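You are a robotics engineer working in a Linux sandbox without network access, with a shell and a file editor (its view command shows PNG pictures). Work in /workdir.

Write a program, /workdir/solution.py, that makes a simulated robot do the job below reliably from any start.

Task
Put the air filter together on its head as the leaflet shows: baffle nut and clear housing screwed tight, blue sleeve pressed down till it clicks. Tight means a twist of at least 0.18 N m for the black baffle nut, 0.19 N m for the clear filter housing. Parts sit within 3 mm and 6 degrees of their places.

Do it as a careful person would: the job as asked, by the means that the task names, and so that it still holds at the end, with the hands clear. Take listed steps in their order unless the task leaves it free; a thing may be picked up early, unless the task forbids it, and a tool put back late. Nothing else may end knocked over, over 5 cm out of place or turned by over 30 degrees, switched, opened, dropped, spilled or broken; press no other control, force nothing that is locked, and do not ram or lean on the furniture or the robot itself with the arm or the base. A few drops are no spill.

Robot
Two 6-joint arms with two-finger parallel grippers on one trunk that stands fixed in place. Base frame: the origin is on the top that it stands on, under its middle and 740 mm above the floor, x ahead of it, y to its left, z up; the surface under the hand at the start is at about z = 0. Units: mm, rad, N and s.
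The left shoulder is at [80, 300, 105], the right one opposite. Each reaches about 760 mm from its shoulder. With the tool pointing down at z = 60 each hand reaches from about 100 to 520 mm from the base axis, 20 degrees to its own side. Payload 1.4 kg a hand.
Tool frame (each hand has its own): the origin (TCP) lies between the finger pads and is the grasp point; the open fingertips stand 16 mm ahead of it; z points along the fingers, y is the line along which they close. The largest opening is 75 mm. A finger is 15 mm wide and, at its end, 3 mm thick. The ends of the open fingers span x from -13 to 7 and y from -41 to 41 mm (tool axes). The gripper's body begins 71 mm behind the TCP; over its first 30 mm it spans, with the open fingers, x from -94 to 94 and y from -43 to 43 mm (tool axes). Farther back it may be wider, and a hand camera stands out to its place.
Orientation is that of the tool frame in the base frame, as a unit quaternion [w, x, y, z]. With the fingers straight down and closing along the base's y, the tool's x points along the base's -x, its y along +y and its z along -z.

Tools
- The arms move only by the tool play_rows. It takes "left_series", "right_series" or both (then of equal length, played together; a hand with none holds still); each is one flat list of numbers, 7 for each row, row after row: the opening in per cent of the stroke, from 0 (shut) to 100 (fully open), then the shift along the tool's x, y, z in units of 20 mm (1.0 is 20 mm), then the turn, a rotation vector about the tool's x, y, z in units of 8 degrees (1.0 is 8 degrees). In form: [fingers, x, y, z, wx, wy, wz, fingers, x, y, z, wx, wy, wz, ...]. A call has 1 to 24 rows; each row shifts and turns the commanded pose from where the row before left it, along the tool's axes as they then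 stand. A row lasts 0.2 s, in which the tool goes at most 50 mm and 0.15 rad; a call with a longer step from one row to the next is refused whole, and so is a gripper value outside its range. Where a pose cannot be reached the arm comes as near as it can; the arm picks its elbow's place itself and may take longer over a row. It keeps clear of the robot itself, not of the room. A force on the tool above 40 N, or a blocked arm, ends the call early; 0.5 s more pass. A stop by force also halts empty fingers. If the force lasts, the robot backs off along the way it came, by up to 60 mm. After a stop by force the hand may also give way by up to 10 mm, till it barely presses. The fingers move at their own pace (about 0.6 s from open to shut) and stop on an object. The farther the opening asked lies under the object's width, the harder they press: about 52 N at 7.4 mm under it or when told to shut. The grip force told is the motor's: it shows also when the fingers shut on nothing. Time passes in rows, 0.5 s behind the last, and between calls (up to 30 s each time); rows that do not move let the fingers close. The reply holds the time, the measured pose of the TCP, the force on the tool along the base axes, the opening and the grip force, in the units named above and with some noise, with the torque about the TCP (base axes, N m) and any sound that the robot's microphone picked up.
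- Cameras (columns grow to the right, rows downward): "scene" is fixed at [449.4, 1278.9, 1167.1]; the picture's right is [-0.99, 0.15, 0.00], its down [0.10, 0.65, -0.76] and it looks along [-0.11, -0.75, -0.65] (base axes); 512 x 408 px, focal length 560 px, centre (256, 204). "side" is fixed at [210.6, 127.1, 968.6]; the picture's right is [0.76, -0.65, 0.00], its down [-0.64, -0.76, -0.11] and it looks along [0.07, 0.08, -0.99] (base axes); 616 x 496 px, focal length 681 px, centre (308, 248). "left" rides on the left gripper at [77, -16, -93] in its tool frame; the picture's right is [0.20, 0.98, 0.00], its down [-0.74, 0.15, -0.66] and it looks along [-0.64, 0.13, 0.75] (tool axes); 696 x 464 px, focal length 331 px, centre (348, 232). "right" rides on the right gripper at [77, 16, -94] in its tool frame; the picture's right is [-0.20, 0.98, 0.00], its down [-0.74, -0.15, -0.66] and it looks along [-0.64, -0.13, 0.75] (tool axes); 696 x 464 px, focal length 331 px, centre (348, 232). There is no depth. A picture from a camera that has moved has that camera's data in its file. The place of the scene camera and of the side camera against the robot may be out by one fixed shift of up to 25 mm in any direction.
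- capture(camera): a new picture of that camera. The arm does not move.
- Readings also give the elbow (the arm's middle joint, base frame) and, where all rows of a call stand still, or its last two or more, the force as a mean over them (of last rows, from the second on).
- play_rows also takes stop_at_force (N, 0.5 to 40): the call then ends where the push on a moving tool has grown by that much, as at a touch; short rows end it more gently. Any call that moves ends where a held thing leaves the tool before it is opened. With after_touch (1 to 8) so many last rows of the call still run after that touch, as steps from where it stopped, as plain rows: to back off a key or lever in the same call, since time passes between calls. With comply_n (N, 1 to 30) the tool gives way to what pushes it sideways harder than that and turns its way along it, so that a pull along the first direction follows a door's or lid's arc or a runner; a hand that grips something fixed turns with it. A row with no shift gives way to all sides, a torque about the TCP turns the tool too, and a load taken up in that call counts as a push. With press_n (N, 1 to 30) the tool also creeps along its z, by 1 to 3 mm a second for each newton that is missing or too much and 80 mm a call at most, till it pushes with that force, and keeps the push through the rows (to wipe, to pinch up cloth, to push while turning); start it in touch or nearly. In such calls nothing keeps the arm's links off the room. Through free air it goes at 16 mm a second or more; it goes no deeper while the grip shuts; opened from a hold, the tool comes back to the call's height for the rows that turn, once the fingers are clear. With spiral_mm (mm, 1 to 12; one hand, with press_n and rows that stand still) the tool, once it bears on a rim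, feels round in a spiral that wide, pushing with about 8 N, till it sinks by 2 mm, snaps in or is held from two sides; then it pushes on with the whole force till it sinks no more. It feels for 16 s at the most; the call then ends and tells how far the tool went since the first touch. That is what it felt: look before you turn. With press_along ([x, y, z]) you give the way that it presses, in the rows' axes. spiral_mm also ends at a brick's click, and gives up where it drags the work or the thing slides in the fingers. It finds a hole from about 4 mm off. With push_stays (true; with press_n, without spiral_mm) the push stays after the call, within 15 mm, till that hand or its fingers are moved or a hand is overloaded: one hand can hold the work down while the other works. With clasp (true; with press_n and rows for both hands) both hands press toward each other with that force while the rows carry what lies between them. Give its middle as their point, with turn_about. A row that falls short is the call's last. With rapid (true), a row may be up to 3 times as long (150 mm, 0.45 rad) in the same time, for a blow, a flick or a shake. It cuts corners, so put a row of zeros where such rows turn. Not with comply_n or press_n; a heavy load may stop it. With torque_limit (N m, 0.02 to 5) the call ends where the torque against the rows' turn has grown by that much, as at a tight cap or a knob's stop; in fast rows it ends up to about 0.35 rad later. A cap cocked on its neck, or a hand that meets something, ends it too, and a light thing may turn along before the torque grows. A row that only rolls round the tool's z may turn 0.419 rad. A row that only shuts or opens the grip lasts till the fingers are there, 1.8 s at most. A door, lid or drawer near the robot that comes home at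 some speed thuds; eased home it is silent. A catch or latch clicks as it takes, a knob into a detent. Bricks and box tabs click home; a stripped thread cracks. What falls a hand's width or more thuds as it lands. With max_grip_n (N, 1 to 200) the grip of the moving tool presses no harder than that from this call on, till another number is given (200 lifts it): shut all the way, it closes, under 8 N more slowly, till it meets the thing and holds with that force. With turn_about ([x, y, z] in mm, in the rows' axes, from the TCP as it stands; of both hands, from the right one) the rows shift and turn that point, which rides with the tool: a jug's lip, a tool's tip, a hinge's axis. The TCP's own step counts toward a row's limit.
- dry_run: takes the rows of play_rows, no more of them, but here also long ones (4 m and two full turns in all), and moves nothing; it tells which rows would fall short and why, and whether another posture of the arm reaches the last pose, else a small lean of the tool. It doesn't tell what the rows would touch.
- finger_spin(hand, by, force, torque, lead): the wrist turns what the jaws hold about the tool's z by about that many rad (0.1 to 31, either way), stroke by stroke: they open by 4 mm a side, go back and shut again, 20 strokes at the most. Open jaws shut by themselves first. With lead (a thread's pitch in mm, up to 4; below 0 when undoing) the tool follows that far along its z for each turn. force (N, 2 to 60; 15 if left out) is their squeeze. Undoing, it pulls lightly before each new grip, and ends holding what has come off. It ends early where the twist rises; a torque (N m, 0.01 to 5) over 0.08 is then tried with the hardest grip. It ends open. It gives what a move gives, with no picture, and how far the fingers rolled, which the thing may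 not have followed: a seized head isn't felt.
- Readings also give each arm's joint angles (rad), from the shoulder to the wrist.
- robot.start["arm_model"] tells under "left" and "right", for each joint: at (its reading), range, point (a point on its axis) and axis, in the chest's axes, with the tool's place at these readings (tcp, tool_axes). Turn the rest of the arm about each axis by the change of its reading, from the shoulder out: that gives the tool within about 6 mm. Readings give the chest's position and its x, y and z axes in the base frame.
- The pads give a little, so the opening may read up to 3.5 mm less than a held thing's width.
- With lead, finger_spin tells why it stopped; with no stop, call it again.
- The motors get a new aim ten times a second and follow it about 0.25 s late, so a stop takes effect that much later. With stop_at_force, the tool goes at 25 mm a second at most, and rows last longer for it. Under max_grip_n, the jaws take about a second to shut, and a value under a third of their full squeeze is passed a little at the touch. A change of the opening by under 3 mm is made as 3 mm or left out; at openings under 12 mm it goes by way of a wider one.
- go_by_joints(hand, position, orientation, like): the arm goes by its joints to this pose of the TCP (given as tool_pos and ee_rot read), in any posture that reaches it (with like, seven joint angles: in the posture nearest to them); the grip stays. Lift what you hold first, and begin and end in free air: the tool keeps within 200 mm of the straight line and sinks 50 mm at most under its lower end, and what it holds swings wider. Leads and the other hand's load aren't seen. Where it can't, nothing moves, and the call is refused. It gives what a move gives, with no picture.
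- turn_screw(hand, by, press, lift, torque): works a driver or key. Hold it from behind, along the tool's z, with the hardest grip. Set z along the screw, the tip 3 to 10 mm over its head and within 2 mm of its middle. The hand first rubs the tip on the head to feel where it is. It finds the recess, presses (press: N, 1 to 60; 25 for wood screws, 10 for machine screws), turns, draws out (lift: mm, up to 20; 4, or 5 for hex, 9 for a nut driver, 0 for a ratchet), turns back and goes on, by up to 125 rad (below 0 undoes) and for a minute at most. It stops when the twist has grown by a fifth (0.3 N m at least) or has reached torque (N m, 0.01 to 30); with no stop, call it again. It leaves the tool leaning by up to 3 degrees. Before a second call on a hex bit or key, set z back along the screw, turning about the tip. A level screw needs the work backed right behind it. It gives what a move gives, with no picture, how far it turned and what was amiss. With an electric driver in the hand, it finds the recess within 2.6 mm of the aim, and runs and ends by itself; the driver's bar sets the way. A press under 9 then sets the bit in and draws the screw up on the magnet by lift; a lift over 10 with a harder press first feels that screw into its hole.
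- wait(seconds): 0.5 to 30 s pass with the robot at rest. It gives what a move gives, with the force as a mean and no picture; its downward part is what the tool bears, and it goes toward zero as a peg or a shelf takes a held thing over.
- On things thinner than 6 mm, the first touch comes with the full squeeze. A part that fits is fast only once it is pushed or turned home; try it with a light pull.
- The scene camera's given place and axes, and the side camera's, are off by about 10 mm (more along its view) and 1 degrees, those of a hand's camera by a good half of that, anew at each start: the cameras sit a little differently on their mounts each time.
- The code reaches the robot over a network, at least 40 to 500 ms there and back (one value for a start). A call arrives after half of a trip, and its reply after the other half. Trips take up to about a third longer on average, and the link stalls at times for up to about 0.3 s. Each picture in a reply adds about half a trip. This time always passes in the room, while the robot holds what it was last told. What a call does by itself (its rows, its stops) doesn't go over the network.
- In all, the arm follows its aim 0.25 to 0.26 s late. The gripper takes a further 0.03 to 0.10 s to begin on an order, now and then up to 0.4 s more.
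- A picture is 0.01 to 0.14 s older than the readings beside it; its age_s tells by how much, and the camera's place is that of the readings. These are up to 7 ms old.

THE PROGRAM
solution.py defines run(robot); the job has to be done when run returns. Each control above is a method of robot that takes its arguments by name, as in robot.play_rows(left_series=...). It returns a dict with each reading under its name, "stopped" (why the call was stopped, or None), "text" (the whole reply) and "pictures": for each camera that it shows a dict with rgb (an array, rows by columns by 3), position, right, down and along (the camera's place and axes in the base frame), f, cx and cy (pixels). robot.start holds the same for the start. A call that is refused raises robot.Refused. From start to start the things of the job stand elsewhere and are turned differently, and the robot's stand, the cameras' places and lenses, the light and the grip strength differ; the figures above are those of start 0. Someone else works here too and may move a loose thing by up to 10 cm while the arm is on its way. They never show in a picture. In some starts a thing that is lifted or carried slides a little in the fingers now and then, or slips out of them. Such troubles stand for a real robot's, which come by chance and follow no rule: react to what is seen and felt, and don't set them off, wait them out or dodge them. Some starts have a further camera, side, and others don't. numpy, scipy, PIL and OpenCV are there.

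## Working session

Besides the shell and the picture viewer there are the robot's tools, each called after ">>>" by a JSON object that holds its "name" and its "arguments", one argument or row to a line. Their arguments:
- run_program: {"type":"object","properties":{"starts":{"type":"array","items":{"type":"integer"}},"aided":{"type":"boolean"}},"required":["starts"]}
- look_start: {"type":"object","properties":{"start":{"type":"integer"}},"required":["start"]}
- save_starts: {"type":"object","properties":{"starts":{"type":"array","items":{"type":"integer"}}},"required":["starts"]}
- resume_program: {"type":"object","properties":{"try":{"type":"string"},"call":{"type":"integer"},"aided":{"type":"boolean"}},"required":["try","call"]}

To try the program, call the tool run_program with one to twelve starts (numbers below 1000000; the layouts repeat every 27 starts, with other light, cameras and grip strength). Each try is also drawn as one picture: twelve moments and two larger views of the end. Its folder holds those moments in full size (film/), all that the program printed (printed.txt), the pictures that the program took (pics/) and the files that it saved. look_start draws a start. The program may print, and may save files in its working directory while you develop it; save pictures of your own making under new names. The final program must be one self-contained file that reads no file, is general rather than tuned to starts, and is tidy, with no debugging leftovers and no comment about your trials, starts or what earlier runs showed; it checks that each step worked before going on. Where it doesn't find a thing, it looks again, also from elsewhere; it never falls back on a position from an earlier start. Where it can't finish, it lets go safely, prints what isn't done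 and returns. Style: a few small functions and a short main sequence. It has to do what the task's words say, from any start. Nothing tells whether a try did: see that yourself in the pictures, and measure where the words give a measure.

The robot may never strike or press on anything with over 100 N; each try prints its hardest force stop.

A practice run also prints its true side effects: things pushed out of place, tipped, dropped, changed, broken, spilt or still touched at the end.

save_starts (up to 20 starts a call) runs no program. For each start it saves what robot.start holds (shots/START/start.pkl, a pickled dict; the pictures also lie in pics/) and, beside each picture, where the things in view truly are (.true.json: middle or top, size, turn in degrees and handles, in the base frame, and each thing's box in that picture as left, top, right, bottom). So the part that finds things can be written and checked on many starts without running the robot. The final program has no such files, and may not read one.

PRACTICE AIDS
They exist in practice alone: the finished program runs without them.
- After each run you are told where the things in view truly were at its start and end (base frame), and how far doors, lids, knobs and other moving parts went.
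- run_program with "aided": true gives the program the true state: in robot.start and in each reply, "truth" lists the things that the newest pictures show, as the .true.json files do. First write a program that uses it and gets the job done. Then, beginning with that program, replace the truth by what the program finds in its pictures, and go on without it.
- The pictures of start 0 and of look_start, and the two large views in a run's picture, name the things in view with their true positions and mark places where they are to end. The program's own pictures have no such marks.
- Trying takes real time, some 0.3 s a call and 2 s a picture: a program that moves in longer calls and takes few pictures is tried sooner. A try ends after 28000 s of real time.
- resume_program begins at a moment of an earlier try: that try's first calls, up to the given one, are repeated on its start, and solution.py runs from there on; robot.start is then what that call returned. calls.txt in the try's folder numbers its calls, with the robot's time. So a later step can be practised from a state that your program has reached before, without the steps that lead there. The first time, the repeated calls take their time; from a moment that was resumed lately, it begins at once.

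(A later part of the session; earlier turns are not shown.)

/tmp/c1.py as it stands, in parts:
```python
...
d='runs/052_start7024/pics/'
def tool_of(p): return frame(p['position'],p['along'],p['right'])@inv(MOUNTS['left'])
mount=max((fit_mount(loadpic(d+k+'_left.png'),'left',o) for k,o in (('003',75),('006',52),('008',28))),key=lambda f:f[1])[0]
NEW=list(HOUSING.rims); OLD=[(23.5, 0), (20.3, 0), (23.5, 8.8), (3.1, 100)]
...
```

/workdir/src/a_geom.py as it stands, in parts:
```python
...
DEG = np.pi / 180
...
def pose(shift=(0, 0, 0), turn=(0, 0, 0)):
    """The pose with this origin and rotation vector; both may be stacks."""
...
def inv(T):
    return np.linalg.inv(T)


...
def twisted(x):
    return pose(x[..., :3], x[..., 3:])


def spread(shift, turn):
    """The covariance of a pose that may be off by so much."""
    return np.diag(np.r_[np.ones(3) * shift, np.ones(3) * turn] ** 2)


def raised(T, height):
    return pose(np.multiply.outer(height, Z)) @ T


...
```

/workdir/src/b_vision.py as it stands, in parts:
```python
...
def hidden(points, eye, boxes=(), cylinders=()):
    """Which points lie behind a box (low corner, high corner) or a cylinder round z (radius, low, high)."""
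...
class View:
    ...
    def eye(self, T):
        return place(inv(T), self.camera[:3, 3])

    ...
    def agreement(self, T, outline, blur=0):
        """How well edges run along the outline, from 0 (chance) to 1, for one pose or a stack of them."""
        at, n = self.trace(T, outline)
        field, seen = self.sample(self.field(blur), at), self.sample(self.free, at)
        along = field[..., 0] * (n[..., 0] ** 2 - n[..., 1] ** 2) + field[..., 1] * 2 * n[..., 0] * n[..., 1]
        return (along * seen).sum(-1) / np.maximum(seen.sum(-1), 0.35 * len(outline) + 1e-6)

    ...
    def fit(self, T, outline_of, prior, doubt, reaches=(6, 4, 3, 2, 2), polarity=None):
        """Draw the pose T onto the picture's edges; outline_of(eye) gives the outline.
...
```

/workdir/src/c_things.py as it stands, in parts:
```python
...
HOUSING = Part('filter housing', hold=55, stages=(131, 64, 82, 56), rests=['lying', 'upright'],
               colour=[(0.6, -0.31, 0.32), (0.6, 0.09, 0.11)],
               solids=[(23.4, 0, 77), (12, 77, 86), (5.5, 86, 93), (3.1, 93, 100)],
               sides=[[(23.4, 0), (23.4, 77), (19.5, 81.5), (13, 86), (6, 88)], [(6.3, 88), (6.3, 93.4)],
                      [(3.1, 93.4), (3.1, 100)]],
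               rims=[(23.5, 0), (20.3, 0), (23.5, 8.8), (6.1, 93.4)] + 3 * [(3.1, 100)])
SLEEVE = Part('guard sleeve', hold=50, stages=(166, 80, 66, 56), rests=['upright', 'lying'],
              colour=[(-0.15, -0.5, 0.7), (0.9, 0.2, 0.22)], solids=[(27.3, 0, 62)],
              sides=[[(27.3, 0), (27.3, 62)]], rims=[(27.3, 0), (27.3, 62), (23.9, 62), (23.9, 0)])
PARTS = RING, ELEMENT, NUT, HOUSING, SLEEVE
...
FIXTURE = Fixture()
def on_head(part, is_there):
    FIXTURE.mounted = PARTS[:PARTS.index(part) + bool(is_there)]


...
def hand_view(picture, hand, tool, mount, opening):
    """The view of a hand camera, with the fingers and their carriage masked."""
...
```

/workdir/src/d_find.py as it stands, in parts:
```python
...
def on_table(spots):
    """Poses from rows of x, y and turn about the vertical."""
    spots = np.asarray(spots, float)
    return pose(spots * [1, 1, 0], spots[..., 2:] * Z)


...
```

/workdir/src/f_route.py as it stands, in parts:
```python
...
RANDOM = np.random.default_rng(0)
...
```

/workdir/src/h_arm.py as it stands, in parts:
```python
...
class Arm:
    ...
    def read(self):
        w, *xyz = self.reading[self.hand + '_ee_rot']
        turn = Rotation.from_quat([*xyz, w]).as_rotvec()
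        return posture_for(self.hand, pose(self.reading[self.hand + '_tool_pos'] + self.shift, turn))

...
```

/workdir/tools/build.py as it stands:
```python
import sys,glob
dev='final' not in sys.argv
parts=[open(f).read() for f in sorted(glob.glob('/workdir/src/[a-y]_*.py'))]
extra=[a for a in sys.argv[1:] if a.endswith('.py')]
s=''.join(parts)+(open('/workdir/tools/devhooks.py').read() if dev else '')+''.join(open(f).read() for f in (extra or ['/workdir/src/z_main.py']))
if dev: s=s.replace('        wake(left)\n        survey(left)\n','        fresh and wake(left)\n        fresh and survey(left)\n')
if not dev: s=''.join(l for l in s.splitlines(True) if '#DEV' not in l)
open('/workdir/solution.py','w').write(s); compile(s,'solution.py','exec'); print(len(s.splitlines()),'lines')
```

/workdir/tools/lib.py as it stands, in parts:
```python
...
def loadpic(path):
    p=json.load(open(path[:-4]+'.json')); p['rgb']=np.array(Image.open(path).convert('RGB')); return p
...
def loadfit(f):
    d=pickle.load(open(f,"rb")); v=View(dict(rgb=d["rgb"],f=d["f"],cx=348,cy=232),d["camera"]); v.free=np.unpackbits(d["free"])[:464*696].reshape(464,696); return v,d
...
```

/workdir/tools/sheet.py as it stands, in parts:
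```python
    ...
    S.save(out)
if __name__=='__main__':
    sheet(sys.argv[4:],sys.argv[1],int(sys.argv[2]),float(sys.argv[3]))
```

View /workdir/view/s2.png

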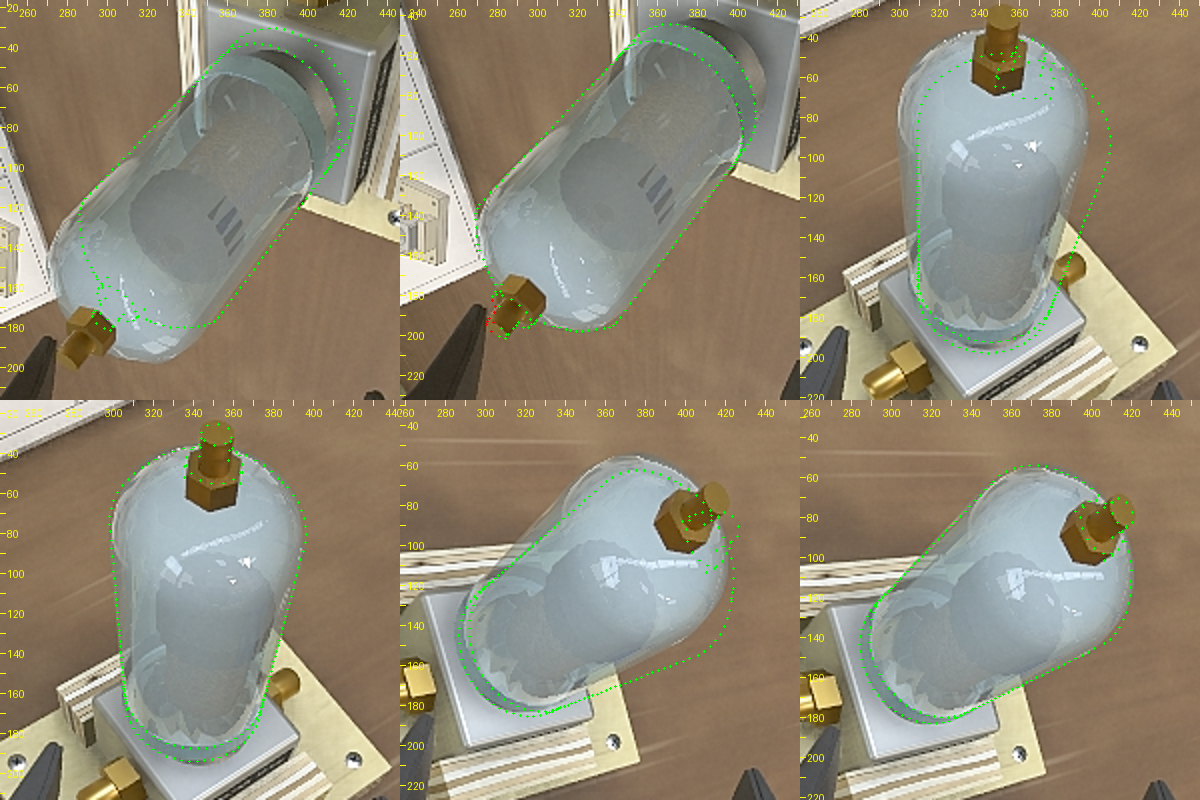

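```bash
cd /workdir && cat > /tmp/c2.py <<'EOF'
exec(open('/tmp/c1.py').read().split("ims=[]")[0])
import re
from multiprocessing import Pool
def pos_views():
    out=[]
    for k in ('269','300','333'):
        p=loadpic(d+k+'_left.png'); v=hand_view(p,'left',tool_of(p),mount,64.8); on_head(HOUSING,True); best=None
        for a in (45,135):
            T=on_table([359,158,a*DEG]); tr=T@twisted(RANDOM.normal(0,[10,10,8,.03,.03,.05],(20000,6)))
            ag=v.agreement(tr,FIXTURE.outline(v.eye(T))[::2],2)
            for G in tr[np.argsort(-ag)[:8]]:
                f=v.fit(G,FIXTURE.outline,G,spread(8,3*DEG),(8,6,4,3,2,2))
                if best is None or f.share>best.share: best=f
        head=best.pose; H=on_table([*head[:2,3],np.arctan2(head[1,0],head[0,0])]); v.camera=H@inv(head)@v.camera; out.append((v,H))
    return out
def askew_fit(view,head,part,n,blur,top,near,reaches=(4,3,2,2)):
    hs=np.arange(part.seat-4,part.entry)
    z=RANDOM.choice(hs,n) if not near else part.seat-4+(part.entry-part.seat+4)*RANDOM.random(n)**2
    tries=raised(head,z)@twisted(RANDOM.normal(0,[2.5,2.5,.3,.05,.05,0],(n,6)))
    on_head(part,False); fits=[]
    for T in tries[np.argsort(-view.agreement(tries,part.outline(view.eye(raised(head,part.seat)))[::2],blur))[:top]]:
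        def outline(eye):
            lines=part.outline(eye); return lines[~hidden(lines[:,0]+T[2,3]*Z,view.eye(head),FIXTURE.boxes,FIXTURE.solids)]
        fits.append(view.fit(T,outline,T,spread((.8,.8,3),1.5*DEG),reaches))
    return max(fits,key=lambda f:f.share)
def inspections(dd):
    n=0; out=[]
    for l in open(dd+'/log.txt'):
        if l.startswith(('  measure','INSPECT','  side')):
            m=re.match(r'INSPECT \w+ (\w+) ([\d.]+) \[(.*)\]',l)
            if m and float(m[2])>.45: out.append((glob.glob(f'{dd}/fits/*_{n:03d}_{m[1]}.pkl')[0],m[1],np.array(m[3].split(),float)))
            n+=1
    return out
VARS={'now':(5000,1,1,False),'top4':(5000,1,4,False),'b2top4':(5000,2,4,False),'near top4':(5000,1,4,True),'near b2 top4':(5000,2,4,True),'near10k top4':(10000,1,4,True)}
BY={p.name.split()[-1]:p for p in PARTS}
def job(j):
    f,name,tw=j; v,s=loadfit(f); head=s['pose']@inv(twisted(tw*[1,1,1,DEG,DEG,DEG])); p=BY[name]; r=[]
    for var in VARS.values():
        good=askew_fit(v,head,p,*var); ok=good.share>.48 and abs(good.pose[2,3]-tw[2])<3
        r.append((ok, askew_fit(v,head,PARTS[PARTS.index(p)+1],*var).share if p is not SLEEVE else 0))
    return name,r
if __name__=='__main__':
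    V=pos_views()
    for name,var in VARS.items(): print(name,[sum(askew_fit(v,H,HOUSING,*var).share>.48 for _ in range(20)) for v,H in V])
    J=[j for dd in sorted(glob.glob('runs/05[01]_*')) for j in inspections(dd)]
    with Pool(2) as P: R=P.map(job,J)
    for p in BY:
        A=np.array([r for n,r in R if n==p],float); print(p,len(A),'found',A[:,:,0].mean(0),'next part: max',A[:,:,1].max(0),'n>.48',(A[:,:,1]>.48).sum(0))
EOF
time python3 /tmp/c2.py
```

```text
now [np.int64(20), np.int64(18), np.int64(20)]
top4 [np.int64(20), np.int64(20), np.int64(20)]
b2top4 [np.int64(20), np.int64(20), np.int64(20)]
near top4 [np.int64(20), np.int64(20), np.int64(20)]
near b2 top4 [np.int64(20), np.int64(20), np.int64(20)]
near10k top4 [np.int64(20), np.int64(20), np.int64(20)]
ring 24 found [0.83 0.92 0.71 0.71 0.33 0.67] next part: max [0.38 0.46 0.49 0.46 0.5  0.48] n>.48 [0 0 1 0 1 0]
element 24 found [0.96 1.   0.96 0.88 0.92 1.  ] next part: max [0.38 0.4  0.41 0.4  0.4  0.39] n>.48 [0 0 0 0 0 0]
nut 48 found [1.   1.   0.96 1.   0.96 1.  ] next part: max [0.43 0.47 0.44 0.44 0.46 0.41] n>.48 [0 0 0 0 0 0]
housing 48 found [0.75 0.83 0.88 0.9  0.79 0.9 ] next part: max [0.47 0.42 0.43 0.46 0.46 0.43] n>.48 [0 0 0 0 0 0]
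sleeve 48 found [1. 1. 1. 1. 1. 1.] next part: max [0. 0. 0. 0. 0. 0.] n>.48 [0 0 0 0 0 0]
real	4m24.458s
user	7m14.510s
sys	0m10.840s
```

```bash
cd /workdir && python3 tools/build.py
```

```text
1671 lines
```

>>> {"name": "run_program", "arguments": {
  "starts": [7024]
}}

```text
start 7024: the program ran to its end; ended at 758 s after 343 calls; force stops 0; side effects: none; picture: runs/053_start7024/film.png
truly, at the start (base frame, mm): white swirl ring middle [198.0, 98.0, 5.0], turned 122.0 degrees; bronze filter element middle [430.0, 59.0, 16.0], turned -104.0 degrees; black baffle nut middle [555.0, 453.0, 6.0], turned -112.0 degrees; clear filter housing middle [194.0, -35.0, 23.0], turned -14.0 degrees; blue guard sleeve middle [247.0, 217.0, 31.0], turned 134.0 degrees; filter leaflet middle [584.0, -23.0, 133.0], turned -133.0 degrees
truly, at the end (base frame, mm): white swirl ring middle [358.0, 157.0, 71.0], turned 153.0 degrees; bronze filter element middle [359.0, 158.0, 92.0], turned -96.0 degrees; black baffle nut middle [359.0, 158.0, 114.0], turned -9.0 degrees; clear filter housing middle [359.0, 158.0, 106.0], turned 65.0 degrees; blue guard sleeve middle [359.0, 158.0, 87.0], turned 108.0 degrees; filter leaflet middle [584.0, -23.0, 133.0], turned -133.0 degrees
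baffle nut: it has been moved
baffle nut: it is no longer in its place
```

```bash
cd /workdir && awk '/PLAN left filter housing/{p=1} p{print} /CHECKPOINT stroke_housing/{if(p)exit}' runs/053_start7024/log.txt | grep -v -E "play_r1  .*rel" | cut -c1-170; cat runs/052_start7024/pics/269_left.json | head -c 600
```

```text
PLAN left filter housing -5.5 tilt 77 
#195 t=462 l play_r1 max_grip_n=60 [327.5 152.1 196. ]  F 2.3 -2.2 1.2 M -0.02 0.02 -0.05 op 64.7 0.0  
travel left [ 1.53  0.61  1.21  1.44  2.03 -0.21] 2 short 0
#196 t=468 l play_r24  [175.5 -36.1 115.9]  F -0.1 6.8 -0.7 M -0.04 0.08 0.04 op 64.7 0.1  
#197 t=470 l play_r3  [148.9 -58.  106. ]  F -0.5 -4.4 -0.1 M -0.01 0.08 0.05 op 64.7 0.0  
  confirm 0.78 [203.09   7.31  25.12]
  measure filter housing share 0.79 [-2.12 -0.09 -0.69 -0.21 -0.23  0.28] chi 3
   at filter housing [190.83 -40.58  23.4 ]
#199 t=472 l play_r4  [174.9 -49.4  56.1]  F -0.4 -3.1 0.8 M 0.0 0.03 0.04 op 64.7 0.1  
  measure filter housing share 0.74 [-1.99  1.48 -0.87 -0.23 -0.11  0.29] chi 4
#201 t=475 l play_r2  [185.1 -46.1  39. ]  F 0.0 -5.2 -0.6 M -0.03 -0.01 0.05 op 64.7 0.0  
#202 t=476 l play_r1  [185.1 -46.7  39.7]  F -0.7 5.4 -0.2 M -0.01 -0.03 0.03 op 64.7 0.1  
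#203 t=477 l play_r1  [183.2 -45.9  37.8]  F 0.2 -7.6 -1.3 M 0.07 -0.04 -0.02 op 64.7 0.1  
  measure filter housing share 0.80 [-0.26 -0.45  0.84  0.43 -0.9   0.1 ] chi 9
#205 t=479 l play_r1  [185.6 -44.3  31.1]  F -0.8 -6.3 2.0 M 0.05 0.02 0.06 op 64.7 0.1  
#206 t=480 l play_r1  [185.9 -43.9  30.8]  F -2.4 -4.9 2.5 M 0.06 0.0 0.02 op 64.7 0.0  
#207 t=481 l play_r1  [186.1 -44.   30.8]  F -1.4 -6.1 3.1 M -0.02 0.04 0.06 op 64.7 0.1  
#208 t=484 l play_r1 max_grip_n=45 [187.7 -42.6  30.3]  F -1.2 -0.4 -0.5 M 0.04 -0.03 0.0 op 46.2 40.7  
#209 t=485 l play_r1  [186.7 -42.8  38.6]  F 0.3 -2.6 -2.7 M 0.0 -0.04 -0.07 op 46.2 40.7  
#210 t=487 l play_r4  [152.3 -55.  109. ]  F 0.3 6.9 -2.2 M 0.02 -0.04 -0.02 op 46.2 40.7  
  measure filter housing share 0.68 [ 0.75  0.08 -1.11  0.37 -0.55 -0.  ] chi 1
  measure filter housing share 0.71 [ 0.85  0.08 -1.11  0.37 -0.56 -0.01] chi 0
travel left [ 0.73 -0.58  2.52 -0.08  2.23  0.19] 4 short 0
#212 t=493 l play_r18  [348.6 159.2 187.3] rel [ -0.1   5.3 131.3] F 1.7 -2.0 1.5 M 0.05 0.1 0.04 op 46.2 40.7  
  measure filter housing share 0.66 [ 0.21 -0.32  0.04 -0.17  0.    0.  ] chi 2
  measure filter housing share 0.67 [ 0.7  -0.37  0.09 -0.04 -0.    0.  ] chi 1
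  measure filter head share 0.00 [ 0.  0.  0.  0.  0. -0.] chi 0
align miss [ -0.12   5.14 131.32]
  measure filter housing share 0.69 [ 0.21 -0.17  0.03 -0.01  0.01  0.  ] chi 1
  measure filter housing share 0.64 [ 0.9  -0.07  0.07 -0.02  0.05  0.  ] chi 0
  measure filter head share 0.00 [ 0.  0.  0. -0.  0.  0.] chi 0
align miss [ -0.21  -0.93 131.14]
CHECKPOINT over_housing call 217
#240 t=527 l play_r1 max_grip_n=60 [349.7 157.2 114.1]  F 0.4 0.3 2.1 M -0.04 -0.06 0.03 op 65.0 0.0  
way out [24.05 21.72 20.68] [7.5  7.34 6.71]
#241 t=529 l play_r4  [271.2 160.3 130.9]  F 0.8 -0.1 -3.1 M -0.03 -0.04 -0.08 op 65.0 0.0  
travel left [ 0.96 -0.25  2.07  0.87  2.19 -0.72] 2 short 0
#242 t=533 l play_r14  [302.3 148.6 172. ]  F -0.5 2.9 -3.4 M -0.04 0.01 -0.02 op 65.0 0.0  
  measure filter head share 0.91 [-2.23  0.82 -0.35 -0.15  0.48  0.05] chi 5
INSPECT filter housing 0.65 [ 0.    0.76 61.81 -0.63 -0.03 -0.  ]
STROKE 0.0 240.00000000000003
#244 t=535 l play_r1 max_grip_n=60 [303.3 148.9 172.2]  F -0.9 2.5 -2.3 M -0.02 -0.01 0.02 op 65.0 0.0  
way out [-14.39 -14.39  22.27] [8.66 8.66 7.71]
travel left [ 0.3  -0.08  1.66  1.31  1.57  1.94] 4 short 0
#245 t=541 l play_r24  [324.1 152.2 194.9]  F -2.8 0.7 -4.6 M 0.05 -0.08 0.02 op 65.0 0.0  
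#246 t=543 l play_r4  [345.2 159.2 196.9]  F -3.0 0.3 -2.8 M 0.05 -0.07 0.01 op 65.0 0.0  
#247 t=545 l play_r4  [358.  154.6 128.6]  F -3.6 0.9 -1.7 M 0.01 -0.03 0.0 op 65.0 0.1  
#248 t=546 l play_r1  [358.8 154.8 120.1]  F -2.9 0.7 -0.6 M 0.09 0.0 0.07 op 65.0 0.0  
  measure filter head share 0.72 [-0.91  0.01 -1.26  0.03  0.31  0.17] chi 2
CHECKPOINT stroke_housing call 249
{"position": [215.1, 124.4, 233.0], "right": [-0.6039, 0.6196, -0.5013], "down": [0.0708, 0.6683, 0.7406], "along": [0.7939, 0.4117, -0.4474], "f": 331.3, "cx": 348.0, "cy": 232.0, "age_s": 0.049}
```

```bash
cd /workdir && python3 tools/build.py final && cmp solution.py old/solution_final_a.py && echo same
```

```text
1576 lines
same
```

>>> {"name": "run_program", "arguments": {
  "starts": [7025,7026,7027,7028,7029,7030,7031,7032,7033,7034,7035,7036]
}}

```text
start 7025: the program ran to its end; ended at 683 s after 314 calls; force stops 0; side effects: none; picture: runs/054_start7025/film.png
truly, at the start (base frame, mm): white swirl ring middle [352.0, -72.0, 5.0], turned -132.0 degrees; bronze filter element middle [60.0, -63.0, 16.0], turned -178.0 degrees; black baffle nut middle [243.0, 160.0, 6.0], turned -31.0 degrees; clear filter housing middle [264.0, -113.0, 23.0], turned -54.0 degrees; blue guard sleeve middle [358.0, 182.0, 31.0], turned -86.0 degrees; filter leaflet middle [529.0, -112.0, 133.0], turned -133.0 degrees; green pane middle [666.0, 501.0, 21.0], turned -135.0 degrees; white pane middle [725.0, 560.0, 21.0], turned -135.0 degrees
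truly, at the end (base frame, mm): white swirl ring middle [253.0, 52.0, 71.0], turned -3.0 degrees; bronze filter element middle [253.0, 52.0, 92.0], turned 19.0 degrees; black baffle nut middle [252.0, 52.0, 114.0], turned -179.0 degrees; clear filter housing middle [252.0, 52.0, 106.0], turned 14.0 degrees; blue guard sleeve middle [252.0, 52.0, 87.0], turned -114.0 degrees; filter leaflet middle [529.0, -112.0, 133.0], turned -133.0 degrees

start 7026: the program ran to its end; ended at 540 s after 314 calls; force stops 0; side effects: none; picture: runs/054_start7026/film.png
truly, at the start (base frame, mm): white swirl ring middle [300.0, 233.0, 5.0], turned 139.0 degrees; bronze filter element middle [333.0, 281.0, 16.0], turned 113.0 degrees; black baffle nut middle [514.0, 319.0, 6.0], turned -82.0 degrees; clear filter housing middle [107.0, -87.0, 23.0], turned -31.0 degrees; blue guard sleeve middle [409.0, 342.0, 31.0], turned -46.0 degrees; filter leaflet middle [502.0, -85.0, 133.0], turned -135.0 degrees
truly, at the end (base frame, mm): white swirl ring middle [359.0, 158.0, 71.0], turned 136.0 degrees; bronze filter element middle [358.0, 158.0, 92.0], turned 81.0 degrees; black baffle nut middle [359.0, 158.0, 114.0], turned 70.0 degrees; clear filter housing middle [359.0, 158.0, 106.0], turned 73.0 degrees; blue guard sleeve middle [359.0, 158.0, 87.0], turned -78.0 degrees; filter leaflet middle [502.0, -85.0, 133.0], turned -135.0 degrees

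start 7027: the program ran to its end; ended at 616 s after 321 calls; force stops 0; side effects: none; picture: runs/054_start7027/film.png
truly, at the start (base frame, mm): white swirl ring middle [456.0, 318.0, 5.0], turned 28.0 degrees; bronze filter element middle [427.0, 23.0, 16.0], turned -108.0 degrees; black baffle nut middle [481.0, 235.0, 6.0], turned -106.0 degrees; clear filter housing middle [239.0, 225.0, 23.0], turned 26.0 degrees; blue guard sleeve middle [302.0, 4.0, 31.0], turned 65.0 degrees; filter leaflet middle [589.0, -13.0, 133.0], turned -135.0 degrees
truly, at the end (base frame, mm): white swirl ring middle [358.0, 158.0, 71.0], turned 1.0 degrees; bronze filter element middle [358.0, 158.0, 92.0], turned -99.0 degrees; black baffle nut middle [359.0, 158.0, 114.0], turned 79.0 degrees; clear filter housing middle [359.0, 158.0, 106.0], turned 135.0 degrees; blue guard sleeve middle [359.0, 158.0, 87.0], turned 82.0 degrees; filter leaflet middle [589.0, -13.0, 133.0], turned -135.0 degrees
filter housing: it is no longer in its place

start 7028: the program ran to its end; ended at 686 s after 324 calls; force stops 0; side effects: none; picture: runs/054_start7028/film.png
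truly, at the start (base frame, mm): white swirl ring middle [449.0, 278.0, 5.0], turned 40.0 degrees; bronze filter element middle [182.0, 130.0, 16.0], turned 97.0 degrees; black baffle nut middle [316.0, 223.0, 6.0], turned 167.0 degrees; clear filter housing middle [269.0, -77.0, 23.0], turned -132.0 degrees; blue guard sleeve middle [427.0, 201.0, 31.0], turned -48.0 degrees; filter leaflet middle [498.0, -155.0, 133.0], turned -131.0 degrees; green pane middle [701.0, 536.0, 21.0], turned -135.0 degrees
truly, at the end (base frame, mm): white swirl ring middle [288.0, 87.0, 71.0], turned -82.0 degrees; bronze filter element middle [287.0, 87.0, 92.0], turned 117.0 degrees; black baffle nut middle [288.0, 87.0, 114.0], turned -18.0 degrees; clear filter housing middle [288.0, 87.0, 106.0], turned -10.0 degrees; blue guard sleeve middle [288.0, 87.0, 87.0], turned -76.0 degrees; filter leaflet middle [498.0, -155.0, 133.0], turned -131.0 degrees

start 7029: the program ran to its end; ended at 856 s after 380 calls; force stops 0; side effects: none; picture: runs/054_start7029/film.png
truly, at the start (base frame, mm): white swirl ring middle [297.0, 253.0, 5.0], turned -27.0 degrees; bronze filter element middle [293.0, 33.0, 16.0], turned -116.0 degrees; black baffle nut middle [439.0, 99.0, 6.0], turned -151.0 degrees; clear filter housing middle [194.0, 147.0, 23.0], turned 22.0 degrees; blue guard sleeve middle [391.0, 308.0, 31.0], turned 138.0 degrees; filter leaflet middle [547.0, -36.0, 133.0], turned -130.0 degrees
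truly, at the end (base frame, mm): white swirl ring middle [359.0, 157.0, 71.0], turned -41.0 degrees; bronze filter element middle [359.0, 158.0, 92.0], turned -88.0 degrees; black baffle nut middle [359.0, 158.0, 114.0], turned 66.0 degrees; clear filter housing middle [359.0, 158.0, 106.0], turned 95.0 degrees; blue guard sleeve middle [359.0, 158.0, 87.0], turned 112.0 degrees; filter leaflet middle [547.0, -36.0, 133.0], turned -130.0 degrees
filter element: it slipped out of the fingers
baffle nut: it has been moved
baffle nut: it is no longer in its place

start 7030: the program ran to its end; ended at 683 s after 354 calls; force stops 0; side effects: none; picture: runs/054_start7030/film.png
truly, at the start (base frame, mm): white swirl ring middle [365.0, 379.0, 5.0], turned 59.0 degrees; bronze filter element middle [272.0, 2.0, 16.0], turned -164.0 degrees; black baffle nut middle [355.0, 66.0, 6.0], turned -16.0 degrees; clear filter housing middle [393.0, 160.0, 23.0], turned 146.0 degrees; blue guard sleeve middle [539.0, 288.0, 31.0], turned 85.0 degrees; filter leaflet middle [470.0, -84.0, 133.0], turned -136.0 degrees; green pane middle [701.0, 607.0, 21.0], turned -135.0 degrees
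truly, at the end (base frame, mm): white swirl ring middle [288.0, 158.0, 71.0], turned 6.0 degrees; bronze filter element middle [287.0, 158.0, 92.0], turned -145.0 degrees; black baffle nut middle [288.0, 158.0, 114.0], turned -123.0 degrees; clear filter housing middle [288.0, 158.0, 106.0], turned 61.0 degrees; blue guard sleeve middle [288.0, 158.0, 87.0], turned 45.0 degrees; filter leaflet middle [470.0, -84.0, 133.0], turned -136.0 degrees
filter housing: it stands elsewhere

start 7031: the program ran to its end; ended at 568 s after 324 calls; force stops 0; side effects: none; picture: runs/054_start7031/film.png
truly, at the start (base frame, mm): white swirl ring middle [513.0, 229.0, 5.0], turned -168.0 degrees; bronze filter element middle [164.0, 246.0, 16.0], turned -148.0 degrees; black baffle nut middle [304.0, 242.0, 6.0], turned -123.0 degrees; clear filter housing middle [251.0, -61.0, 23.0], turned -151.0 degrees; blue guard sleeve middle [213.0, 122.0, 31.0], turned 34.0 degrees; filter leaflet middle [547.0, -67.0, 133.0], turned -139.0 degrees
truly, at the end (base frame, mm): white swirl ring middle [359.0, 157.0, 71.0], turned 177.0 degrees; bronze filter element middle [359.0, 157.0, 92.0], turned 177.0 degrees; black baffle nut middle [359.0, 158.0, 114.0], turned 99.0 degrees; clear filter housing middle [359.0, 158.0, 106.0], turned 4.0 degrees; blue guard sleeve middle [359.0, 158.0, 87.0], turned 43.0 degrees; filter leaflet middle [547.0, -67.0, 133.0], turned -139.0 degrees

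start 7032: the program ran to its end; ended at 607 s after 358 calls; force stops 0; side effects: none; picture: runs/054_start7032/film.png
truly, at the start (base frame, mm): white swirl ring middle [427.0, 79.0, 5.0], turned 45.0 degrees; bronze filter element middle [187.0, -44.0, 16.0], turned 16.0 degrees; black baffle nut middle [457.0, 290.0, 6.0], turned -15.0 degrees; clear filter housing middle [318.0, 55.0, 23.0], turned 79.0 degrees; blue guard sleeve middle [271.0, 349.0, 31.0], turned 51.0 degrees; filter leaflet middle [532.0, -71.0, 133.0], turned -133.0 degrees
truly, at the end (base frame, mm): white swirl ring middle [359.0, 158.0, 71.0], turned 68.0 degrees; bronze filter element middle [358.0, 158.0, 92.0], turned 61.0 degrees; black baffle nut middle [359.0, 158.0, 114.0], turned 159.0 degrees; clear filter housing middle [359.0, 158.0, 106.0], turned 56.0 degrees; blue guard sleeve middle [359.0, 158.0, 87.0], turned -5.0 degrees; filter leaflet middle [532.0, -71.0, 133.0], turned -133.0 degrees
swirl ring: it has been moved
swirl ring: it is no longer in its place

start 7033: the program ran to its end; ended at 580 s after 335 calls; force stops 0; side effects: none; picture: runs/054_start7033/film.png
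truly, at the start (base frame, mm): white swirl ring middle [504.0, 332.0, 5.0], turned 95.0 degrees; bronze filter element middle [415.0, 32.0, 16.0], turned 47.0 degrees; black baffle nut middle [205.0, 217.0, 6.0], turned 142.0 degrees; clear filter housing middle [130.0, -114.0, 23.0], turned -85.0 degrees; blue guard sleeve middle [168.0, 12.0, 31.0], turned -11.0 degrees; filter leaflet middle [540.0, -93.0, 133.0], turned -131.0 degrees; green pane middle [701.0, 536.0, 21.0], turned -135.0 degrees
truly, at the end (base frame, mm): white swirl ring middle [287.0, 87.0, 71.0], turned 4.0 degrees; bronze filter element middle [288.0, 87.0, 92.0], turned 68.0 degrees; black baffle nut middle [288.0, 87.0, 114.0], turned -56.0 degrees; clear filter housing middle [288.0, 87.0, 106.0], turned -16.0 degrees; blue guard sleeve middle [288.0, 87.0, 87.0], turned 20.0 degrees; filter leaflet middle [540.0, -93.0, 133.0], turned -131.0 degrees
swirl ring: it has been moved
swirl ring: it is no longer in its place

start 7034: the program ran to its end; ended at 664 s after 323 calls; force stops 0; side effects: none; picture: runs/054_start7034/film.png
truly, at the start (base frame, mm): white swirl ring middle [364.0, 19.0, 5.0], turned -35.0 degrees; bronze filter element middle [442.0, 55.0, 16.0], turned 155.0 degrees; black baffle nut middle [215.0, 200.0, 6.0], turned -55.0 degrees; clear filter housing middle [285.0, -49.0, 23.0], turned 116.0 degrees; blue guard sleeve middle [518.0, 225.0, 31.0], turned 136.0 degrees; filter leaflet middle [471.0, -154.0, 133.0], turned -129.0 degrees; green pane middle [737.0, 571.0, 21.0], turned -135.0 degrees
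truly, at the end (base frame, mm): white swirl ring middle [323.0, 123.0, 71.0], turned -39.0 degrees; bronze filter element middle [323.0, 123.0, 92.0], turned 127.0 degrees; black baffle nut middle [323.0, 122.0, 114.0], turned 119.0 degrees; clear filter housing middle [323.0, 122.0, 106.0], turned 71.0 degrees; blue guard sleeve middle [323.0, 122.0, 87.0], turned 111.0 degrees; filter leaflet middle [471.0, -154.0, 133.0], turned -129.0 degrees

start 7035: the program ran to its end; ended at 597 s after 344 calls; force stops 0; side effects: none; picture: runs/054_start7035/film.png
truly, at the start (base frame, mm): white swirl ring middle [254.0, 362.0, 5.0], turned -96.0 degrees; bronze filter element middle [448.0, 362.0, 16.0], turned -130.0 degrees; black baffle nut middle [402.0, 283.0, 6.0], turned 66.0 degrees; clear filter housing middle [154.0, 76.0, 23.0], turned 128.0 degrees; blue guard sleeve middle [368.0, 429.0, 31.0], turned 152.0 degrees; filter leaflet middle [535.0, 28.0, 133.0], turned -127.0 degrees
truly, at the end (base frame, mm): white swirl ring middle [323.0, 193.0, 71.0], turned -160.0 degrees; bronze filter element middle [323.0, 193.0, 92.0], turned -48.0 degrees; black baffle nut middle [323.0, 193.0, 114.0], turned -119.0 degrees; clear filter housing middle [323.0, 193.0, 106.0], turned 67.0 degrees; blue guard sleeve middle [323.0, 193.0, 87.0], turned 101.0 degrees; filter leaflet middle [535.0, 28.0, 133.0], turned -127.0 degrees
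filter element: it has been moved
filter element: it is no longer in its place
filter element: it slipped out of the fingers

start 7036: the program ran to its end; ended at 554 s after 314 calls; force stops 0; side effects: none; picture: runs/054_start7036/film.png
truly, at the start (base frame, mm): white swirl ring middle [400.0, 37.0, 5.0], turned 123.0 degrees; bronze filter element middle [126.0, 179.0, 16.0], turned 159.0 degrees; black baffle nut middle [503.0, 159.0, 6.0], turned 116.0 degrees; clear filter housing middle [343.0, 245.0, 23.0], turned -44.0 degrees; blue guard sleeve middle [404.0, 350.0, 31.0], turned -83.0 degrees; filter leaflet middle [546.0, -83.0, 133.0], turned -142.0 degrees
truly, at the end (base frame, mm): white swirl ring middle [359.0, 158.0, 71.0], turned 132.0 degrees; bronze filter element middle [358.0, 158.0, 92.0], turned 156.0 degrees; black baffle nut middle [359.0, 158.0, 114.0], turned -33.0 degrees; clear filter housing middle [359.0, 158.0, 106.0], turned 107.0 degrees; blue guard sleeve middle [359.0, 158.0, 87.0], turned -122.0 degrees; filter leaflet middle [546.0, -83.0, 133.0], turned -142.0 degrees
```

>>> {"name": "run_program", "arguments": {
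  "starts": [7037,7038,7039,812345,812346,812347,812348,812349,812350,812351,812352,812353]
}}

```text
start 7037: the program ran to its end; ended at 683 s after 361 calls; force stops 0; side effects: none; picture: runs/055_start7037/film.png
truly, at the start (base frame, mm): white swirl ring middle [430.0, 167.0, 5.0], turned -28.0 degrees; bronze filter element middle [285.0, 284.0, 16.0], turned 40.0 degrees; black baffle nut middle [417.0, 347.0, 6.0], turned 75.0 degrees; clear filter housing middle [101.0, 122.0, 23.0], turned 156.0 degrees; blue guard sleeve middle [404.0, 77.0, 31.0], turned -18.0 degrees; filter leaflet middle [532.0, -29.0, 133.0], turned -140.0 degrees; green pane middle [701.0, 536.0, 21.0], turned -135.0 degrees
truly, at the end (base frame, mm): white swirl ring middle [288.0, 87.0, 71.0], turned -41.0 degrees; bronze filter element middle [288.0, 87.0, 92.0], turned -130.0 degrees; black baffle nut middle [288.0, 87.0, 114.0], turned -130.0 degrees; clear filter housing middle [288.0, 87.0, 106.0], turned 100.0 degrees; blue guard sleeve middle [288.0, 87.0, 87.0], turned -13.0 degrees; filter leaflet middle [532.0, -29.0, 133.0], turned -140.0 degrees
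filter element: it has been moved
filter element: it is no longer in its place
filter element: it slipped out of the fingers

start 7038: the program ran to its end; ended at 605 s after 324 calls; force stops 0; side effects: none; picture: runs/055_start7038/film.png
truly, at the start (base frame, mm): white swirl ring middle [351.0, 339.0, 5.0], turned 52.0 degrees; bronze filter element middle [156.0, 35.0, 16.0], turned -53.0 degrees; black baffle nut middle [529.0, 274.0, 6.0], turned 13.0 degrees; clear filter housing middle [234.0, 74.0, 23.0], turned -120.0 degrees; blue guard sleeve middle [197.0, 198.0, 31.0], turned -40.0 degrees; filter leaflet middle [548.0, -44.0, 133.0], turned -137.0 degrees
truly, at the end (base frame, mm): white swirl ring middle [359.0, 158.0, 71.0], turned 11.0 degrees; bronze filter element middle [358.0, 158.0, 92.0], turned -8.0 degrees; black baffle nut middle [359.0, 158.0, 114.0], turned 174.0 degrees; clear filter housing middle [359.0, 158.0, 106.0], turned -120.0 degrees; blue guard sleeve middle [359.0, 158.0, 87.0], turned -56.0 degrees; filter leaflet middle [548.0, -44.0, 133.0], turned -137.0 degrees

start 7039: the program ran to its end; ended at 656 s after 365 calls; force stops 0; side effects: none; picture: runs/055_start7039/film.png
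truly, at the start (base frame, mm): white swirl ring middle [586.0, 350.0, 5.0], turned 128.0 degrees; bronze filter element middle [444.0, 259.0, 16.0], turned 9.0 degrees; black baffle nut middle [235.0, 167.0, 6.0], turned 160.0 degrees; clear filter housing middle [233.0, -99.0, 23.0], turned 45.0 degrees; blue guard sleeve middle [239.0, 48.0, 31.0], turned -25.0 degrees; filter leaflet middle [612.0, -28.0, 133.0], turned -131.0 degrees
truly, at the end (base frame, mm): white swirl ring middle [359.0, 158.0, 71.0], turned -129.0 degrees; bronze filter element middle [358.0, 158.0, 92.0], turned -18.0 degrees; black baffle nut middle [359.0, 158.0, 114.0], turned 9.0 degrees; clear filter housing middle [359.0, 158.0, 106.0], turned 57.0 degrees; blue guard sleeve middle [359.0, 158.0, 87.0], turned -3.0 degrees; filter leaflet middle [612.0, -28.0, 133.0], turned -131.0 degrees
filter housing: it stands elsewhere

start 812345: the program ran to its end; ended at 608 s after 334 calls; force stops 0; side effects: none; picture: runs/055_start812345/film.png
truly, at the start (base frame, mm): white swirl ring middle [314.0, 346.0, 5.0], turned -107.0 degrees; bronze filter element middle [240.0, 124.0, 16.0], turned -26.0 degrees; black baffle nut middle [337.0, 484.0, 6.0], turned -147.0 degrees; clear filter housing middle [436.0, 146.0, 23.0], turned 169.0 degrees; blue guard sleeve middle [184.0, 214.0, 31.0], turned 43.0 degrees; filter leaflet middle [517.0, -24.0, 133.0], turned -136.0 degrees
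truly, at the end (base frame, mm): white swirl ring middle [324.0, 193.0, 71.0], turned -145.0 degrees; bronze filter element middle [323.0, 193.0, 92.0], turned 55.0 degrees; black baffle nut middle [323.0, 193.0, 114.0], turned -8.0 degrees; clear filter housing middle [323.0, 193.0, 106.0], turned 130.0 degrees; blue guard sleeve middle [323.0, 193.0, 87.0], turned 21.0 degrees; filter leaflet middle [517.0, -24.0, 133.0], turned -136.0 degrees

start 812346: the program ran to its end; ended at 835 s after 409 calls; force stops 1, the hardest at 53 N; side effects: none; picture: runs/055_start812346/film.png
truly, at the start (base frame, mm): white swirl ring middle [257.0, 58.0, 5.0], turned -101.0 degrees; bronze filter element middle [244.0, -68.0, 16.0], turned -126.0 degrees; black baffle nut middle [554.0, 223.0, 6.0], turned -142.0 degrees; clear filter housing middle [489.0, 82.0, 23.0], turned 22.0 degrees; blue guard sleeve middle [479.0, 272.0, 31.0], turned -166.0 degrees; filter leaflet middle [540.0, -58.0, 133.0], turned -136.0 degrees
truly, at the end (base frame, mm): white swirl ring middle [359.0, 157.0, 71.0], turned -70.0 degrees; bronze filter element middle [359.0, 158.0, 92.0], turned -82.0 degrees; black baffle nut middle [359.0, 158.0, 114.0], turned 127.0 degrees; clear filter housing middle [359.0, 158.0, 106.0], turned 43.0 degrees; blue guard sleeve middle [359.0, 158.0, 87.0], turned 167.0 degrees; filter leaflet middle [540.0, -58.0, 133.0], turned -136.0 degrees
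baffle nut: it has been moved
baffle nut: it is no longer in its place
baffle nut: its thread did not catch
baffle nut: it did not go on
baffle nut: it did not go on

start 812347: the program ran to its end; ended at 659 s after 331 calls; force stops 0; side effects: none; picture: runs/055_start812347/film.png
truly, at the start (base frame, mm): white swirl ring middle [208.0, 89.0, 5.0], turned 164.0 degrees; bronze filter element middle [155.0, -91.0, 16.0], turned -125.0 degrees; black baffle nut middle [494.0, 197.0, 6.0], turned -76.0 degrees; clear filter housing middle [293.0, 26.0, 23.0], turned -152.0 degrees; blue guard sleeve middle [430.0, 383.0, 31.0], turned -41.0 degrees; filter leaflet middle [496.0, -59.0, 133.0], turned -128.0 degrees
truly, at the end (base frame, mm): white swirl ring middle [358.0, 158.0, 71.0], turned -163.0 degrees; bronze filter element middle [358.0, 158.0, 92.0], turned -80.0 degrees; black baffle nut middle [359.0, 158.0, 114.0], turned 121.0 degrees; clear filter housing middle [359.0, 158.0, 106.0], turned -115.0 degrees; blue guard sleeve middle [359.0, 158.0, 87.0], turned -80.0 degrees; filter leaflet middle [496.0, -59.0, 133.0], turned -128.0 degrees
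filter housing: it is no longer in its place

start 812348: the program ran to its end; ended at 730 s after 358 calls; force stops 0; side effects: none; picture: runs/055_start812348/film.png
truly, at the start (base frame, mm): white swirl ring middle [285.0, 36.0, 5.0], turned -139.0 degrees; bronze filter element middle [252.0, -23.0, 16.0], turned 132.0 degrees; black baffle nut middle [692.0, 67.0, 6.0], turned -105.0 degrees; clear filter housing middle [201.0, 83.0, 23.0], turned -5.0 degrees; blue guard sleeve middle [403.0, 167.0, 31.0], turned -64.0 degrees; filter leaflet middle [453.0, -215.0, 133.0], turned 163.0 degrees
truly, at the end (base frame, mm): white swirl ring middle [415.0, 8.0, 71.0], turned -9.0 degrees; bronze filter element middle [415.0, 8.0, 92.0], turned 155.0 degrees; black baffle nut middle [415.0, 8.0, 114.0], turned 88.0 degrees; clear filter housing middle [415.0, 8.0, 106.0], turned 5.0 degrees; blue guard sleeve middle [415.0, 8.0, 87.0], turned -76.0 degrees; filter leaflet middle [453.0, -215.0, 133.0], turned 163.0 degrees

start 812349: the program ran to its end; ended at 671 s after 335 calls; force stops 0; side effects: none; picture: runs/055_start812349/film.png
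truly, at the start (base frame, mm): white swirl ring middle [380.0, 115.0, 5.0], turned 38.0 degrees; bronze filter element middle [316.0, 58.0, 16.0], turned -77.0 degrees; black baffle nut middle [367.0, 257.0, 6.0], turned -124.0 degrees; clear filter housing middle [206.0, -4.0, 23.0], turned 88.0 degrees; blue guard sleeve middle [154.0, 212.0, 31.0], turned 130.0 degrees; filter leaflet middle [473.0, -26.0, 133.0], turned -140.0 degrees; green pane middle [666.0, 571.0, 21.0], turned -135.0 degrees
truly, at the end (base frame, mm): white swirl ring middle [252.0, 123.0, 71.0], turned 35.0 degrees; bronze filter element middle [252.0, 123.0, 92.0], turned -91.0 degrees; black baffle nut middle [252.0, 122.0, 114.0], turned 90.0 degrees; clear filter housing middle [252.0, 122.0, 106.0], turned -40.0 degrees; blue guard sleeve middle [252.0, 122.0, 87.0], turned 104.0 degrees; filter leaflet middle [473.0, -26.0, 133.0], turned -140.0 degrees
baffle nut: it has been moved
baffle nut: it is no longer in its place

start 812350: the program ran to its end; ended at 626 s after 372 calls; force stops 0; side effects: none; picture: runs/055_start812350/film.png
truly, at the start (base frame, mm): white swirl ring middle [243.0, -1.0, 5.0], turned -14.0 degrees; bronze filter element middle [287.0, 235.0, 16.0], turned 0.0 degrees; black baffle nut middle [392.0, 68.0, 6.0], turned 62.0 degrees; clear filter housing middle [379.0, -158.0, 23.0], turned 74.0 degrees; blue guard sleeve middle [115.0, 80.0, 31.0], turned -169.0 degrees; filter leaflet middle [567.0, -15.0, 133.0], turned -84.0 degrees
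truly, at the end (base frame, mm): white swirl ring middle [292.0, 115.0, 71.0], turned -41.0 degrees; bronze filter element middle [292.0, 115.0, 92.0], turned -31.0 degrees; black baffle nut middle [292.0, 115.0, 114.0], turned -130.0 degrees; clear filter housing middle [292.0, 115.0, 106.0], turned 28.0 degrees; blue guard sleeve middle [292.0, 115.0, 87.0], turned -164.0 degrees; filter leaflet middle [567.0, -15.0, 133.0], turned -84.0 degrees
swirl ring: it has been moved
swirl ring: it is no longer in its place
filter housing: it stands elsewhere

start 812351: the program ran to its end; ended at 584 s after 324 calls; force stops 0; side effects: none; picture: runs/055_start812351/film.png
truly, at the start (base frame, mm): white swirl ring middle [237.0, 203.0, 5.0], turned -84.0 degrees; bronze filter element middle [173.0, 161.0, 16.0], turned 62.0 degrees; black baffle nut middle [381.0, 247.0, 6.0], turned 5.0 degrees; clear filter housing middle [238.0, -44.0, 23.0], turned 152.0 degrees; blue guard sleeve middle [616.0, 246.0, 31.0], turned -116.0 degrees; filter leaflet middle [476.0, -99.0, 133.0], turned -143.0 degrees; green pane middle [737.0, 571.0, 21.0], turned -135.0 degrees
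truly, at the end (base frame, mm): white swirl ring middle [323.0, 122.0, 71.0], turned -100.0 degrees; bronze filter element middle [323.0, 122.0, 92.0], turned 47.0 degrees; black baffle nut middle [323.0, 122.0, 114.0], turned 179.0 degrees; clear filter housing middle [323.0, 122.0, 106.0], turned 57.0 degrees; blue guard sleeve middle [323.0, 122.0, 87.0], turned -155.0 degrees; filter leaflet middle [476.0, -99.0, 133.0], turned -143.0 degrees

start 812352: the program ran to its end; ended at 683 s after 346 calls; force stops 0; side effects: none; picture: runs/055_start812352/film.png
truly, at the start (base frame, mm): white swirl ring middle [560.0, 381.0, 5.0], turned 166.0 degrees; bronze filter element middle [255.0, -129.0, 16.0], turned 67.0 degrees; black baffle nut middle [236.0, 301.0, 6.0], turned 148.0 degrees; clear filter housing middle [234.0, 169.0, 23.0], turned 154.0 degrees; blue guard sleeve middle [400.0, 44.0, 31.0], turned 19.0 degrees; filter leaflet middle [619.0, -14.0, 133.0], turned -143.0 degrees
truly, at the end (base frame, mm): white swirl ring middle [359.0, 157.0, 71.0], turned 8.0 degrees; bronze filter element middle [359.0, 157.0, 92.0], turned 50.0 degrees; black baffle nut middle [359.0, 158.0, 114.0], turned -69.0 degrees; clear filter housing middle [359.0, 158.0, 106.0], turned 29.0 degrees; blue guard sleeve middle [359.0, 158.0, 87.0], turned 25.0 degrees; filter leaflet middle [619.0, -14.0, 133.0], turned -143.0 degrees
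filter element: it has been moved
filter element: it is no longer in its place
filter housing: it slipped out of the fingers

start 812353: the program ran to its end; ended at 574 s after 321 calls; force stops 0; side effects: none; picture: runs/055_start812353/film.png
truly, at the start (base frame, mm): white swirl ring middle [198.0, 98.0, 5.0], turned 122.0 degrees; bronze filter element middle [430.0, 59.0, 16.0], turned -104.0 degrees; black baffle nut middle [555.0, 453.0, 6.0], turned -112.0 degrees; clear filter housing middle [194.0, -35.0, 23.0], turned -14.0 degrees; blue guard sleeve middle [247.0, 217.0, 31.0], turned 134.0 degrees; filter leaflet middle [584.0, -23.0, 133.0], turned -133.0 degrees
truly, at the end (base frame, mm): white swirl ring middle [359.0, 158.0, 71.0], turned 143.0 degrees; bronze filter element middle [359.0, 158.0, 92.0], turned -99.0 degrees; black baffle nut middle [359.0, 158.0, 114.0], turned 69.0 degrees; clear filter housing middle [359.0, 158.0, 106.0], turned 69.0 degrees; blue guard sleeve middle [359.0, 158.0, 87.0], turned 108.0 degrees; filter leaflet middle [584.0, -23.0, 133.0], turned -133.0 degrees
```

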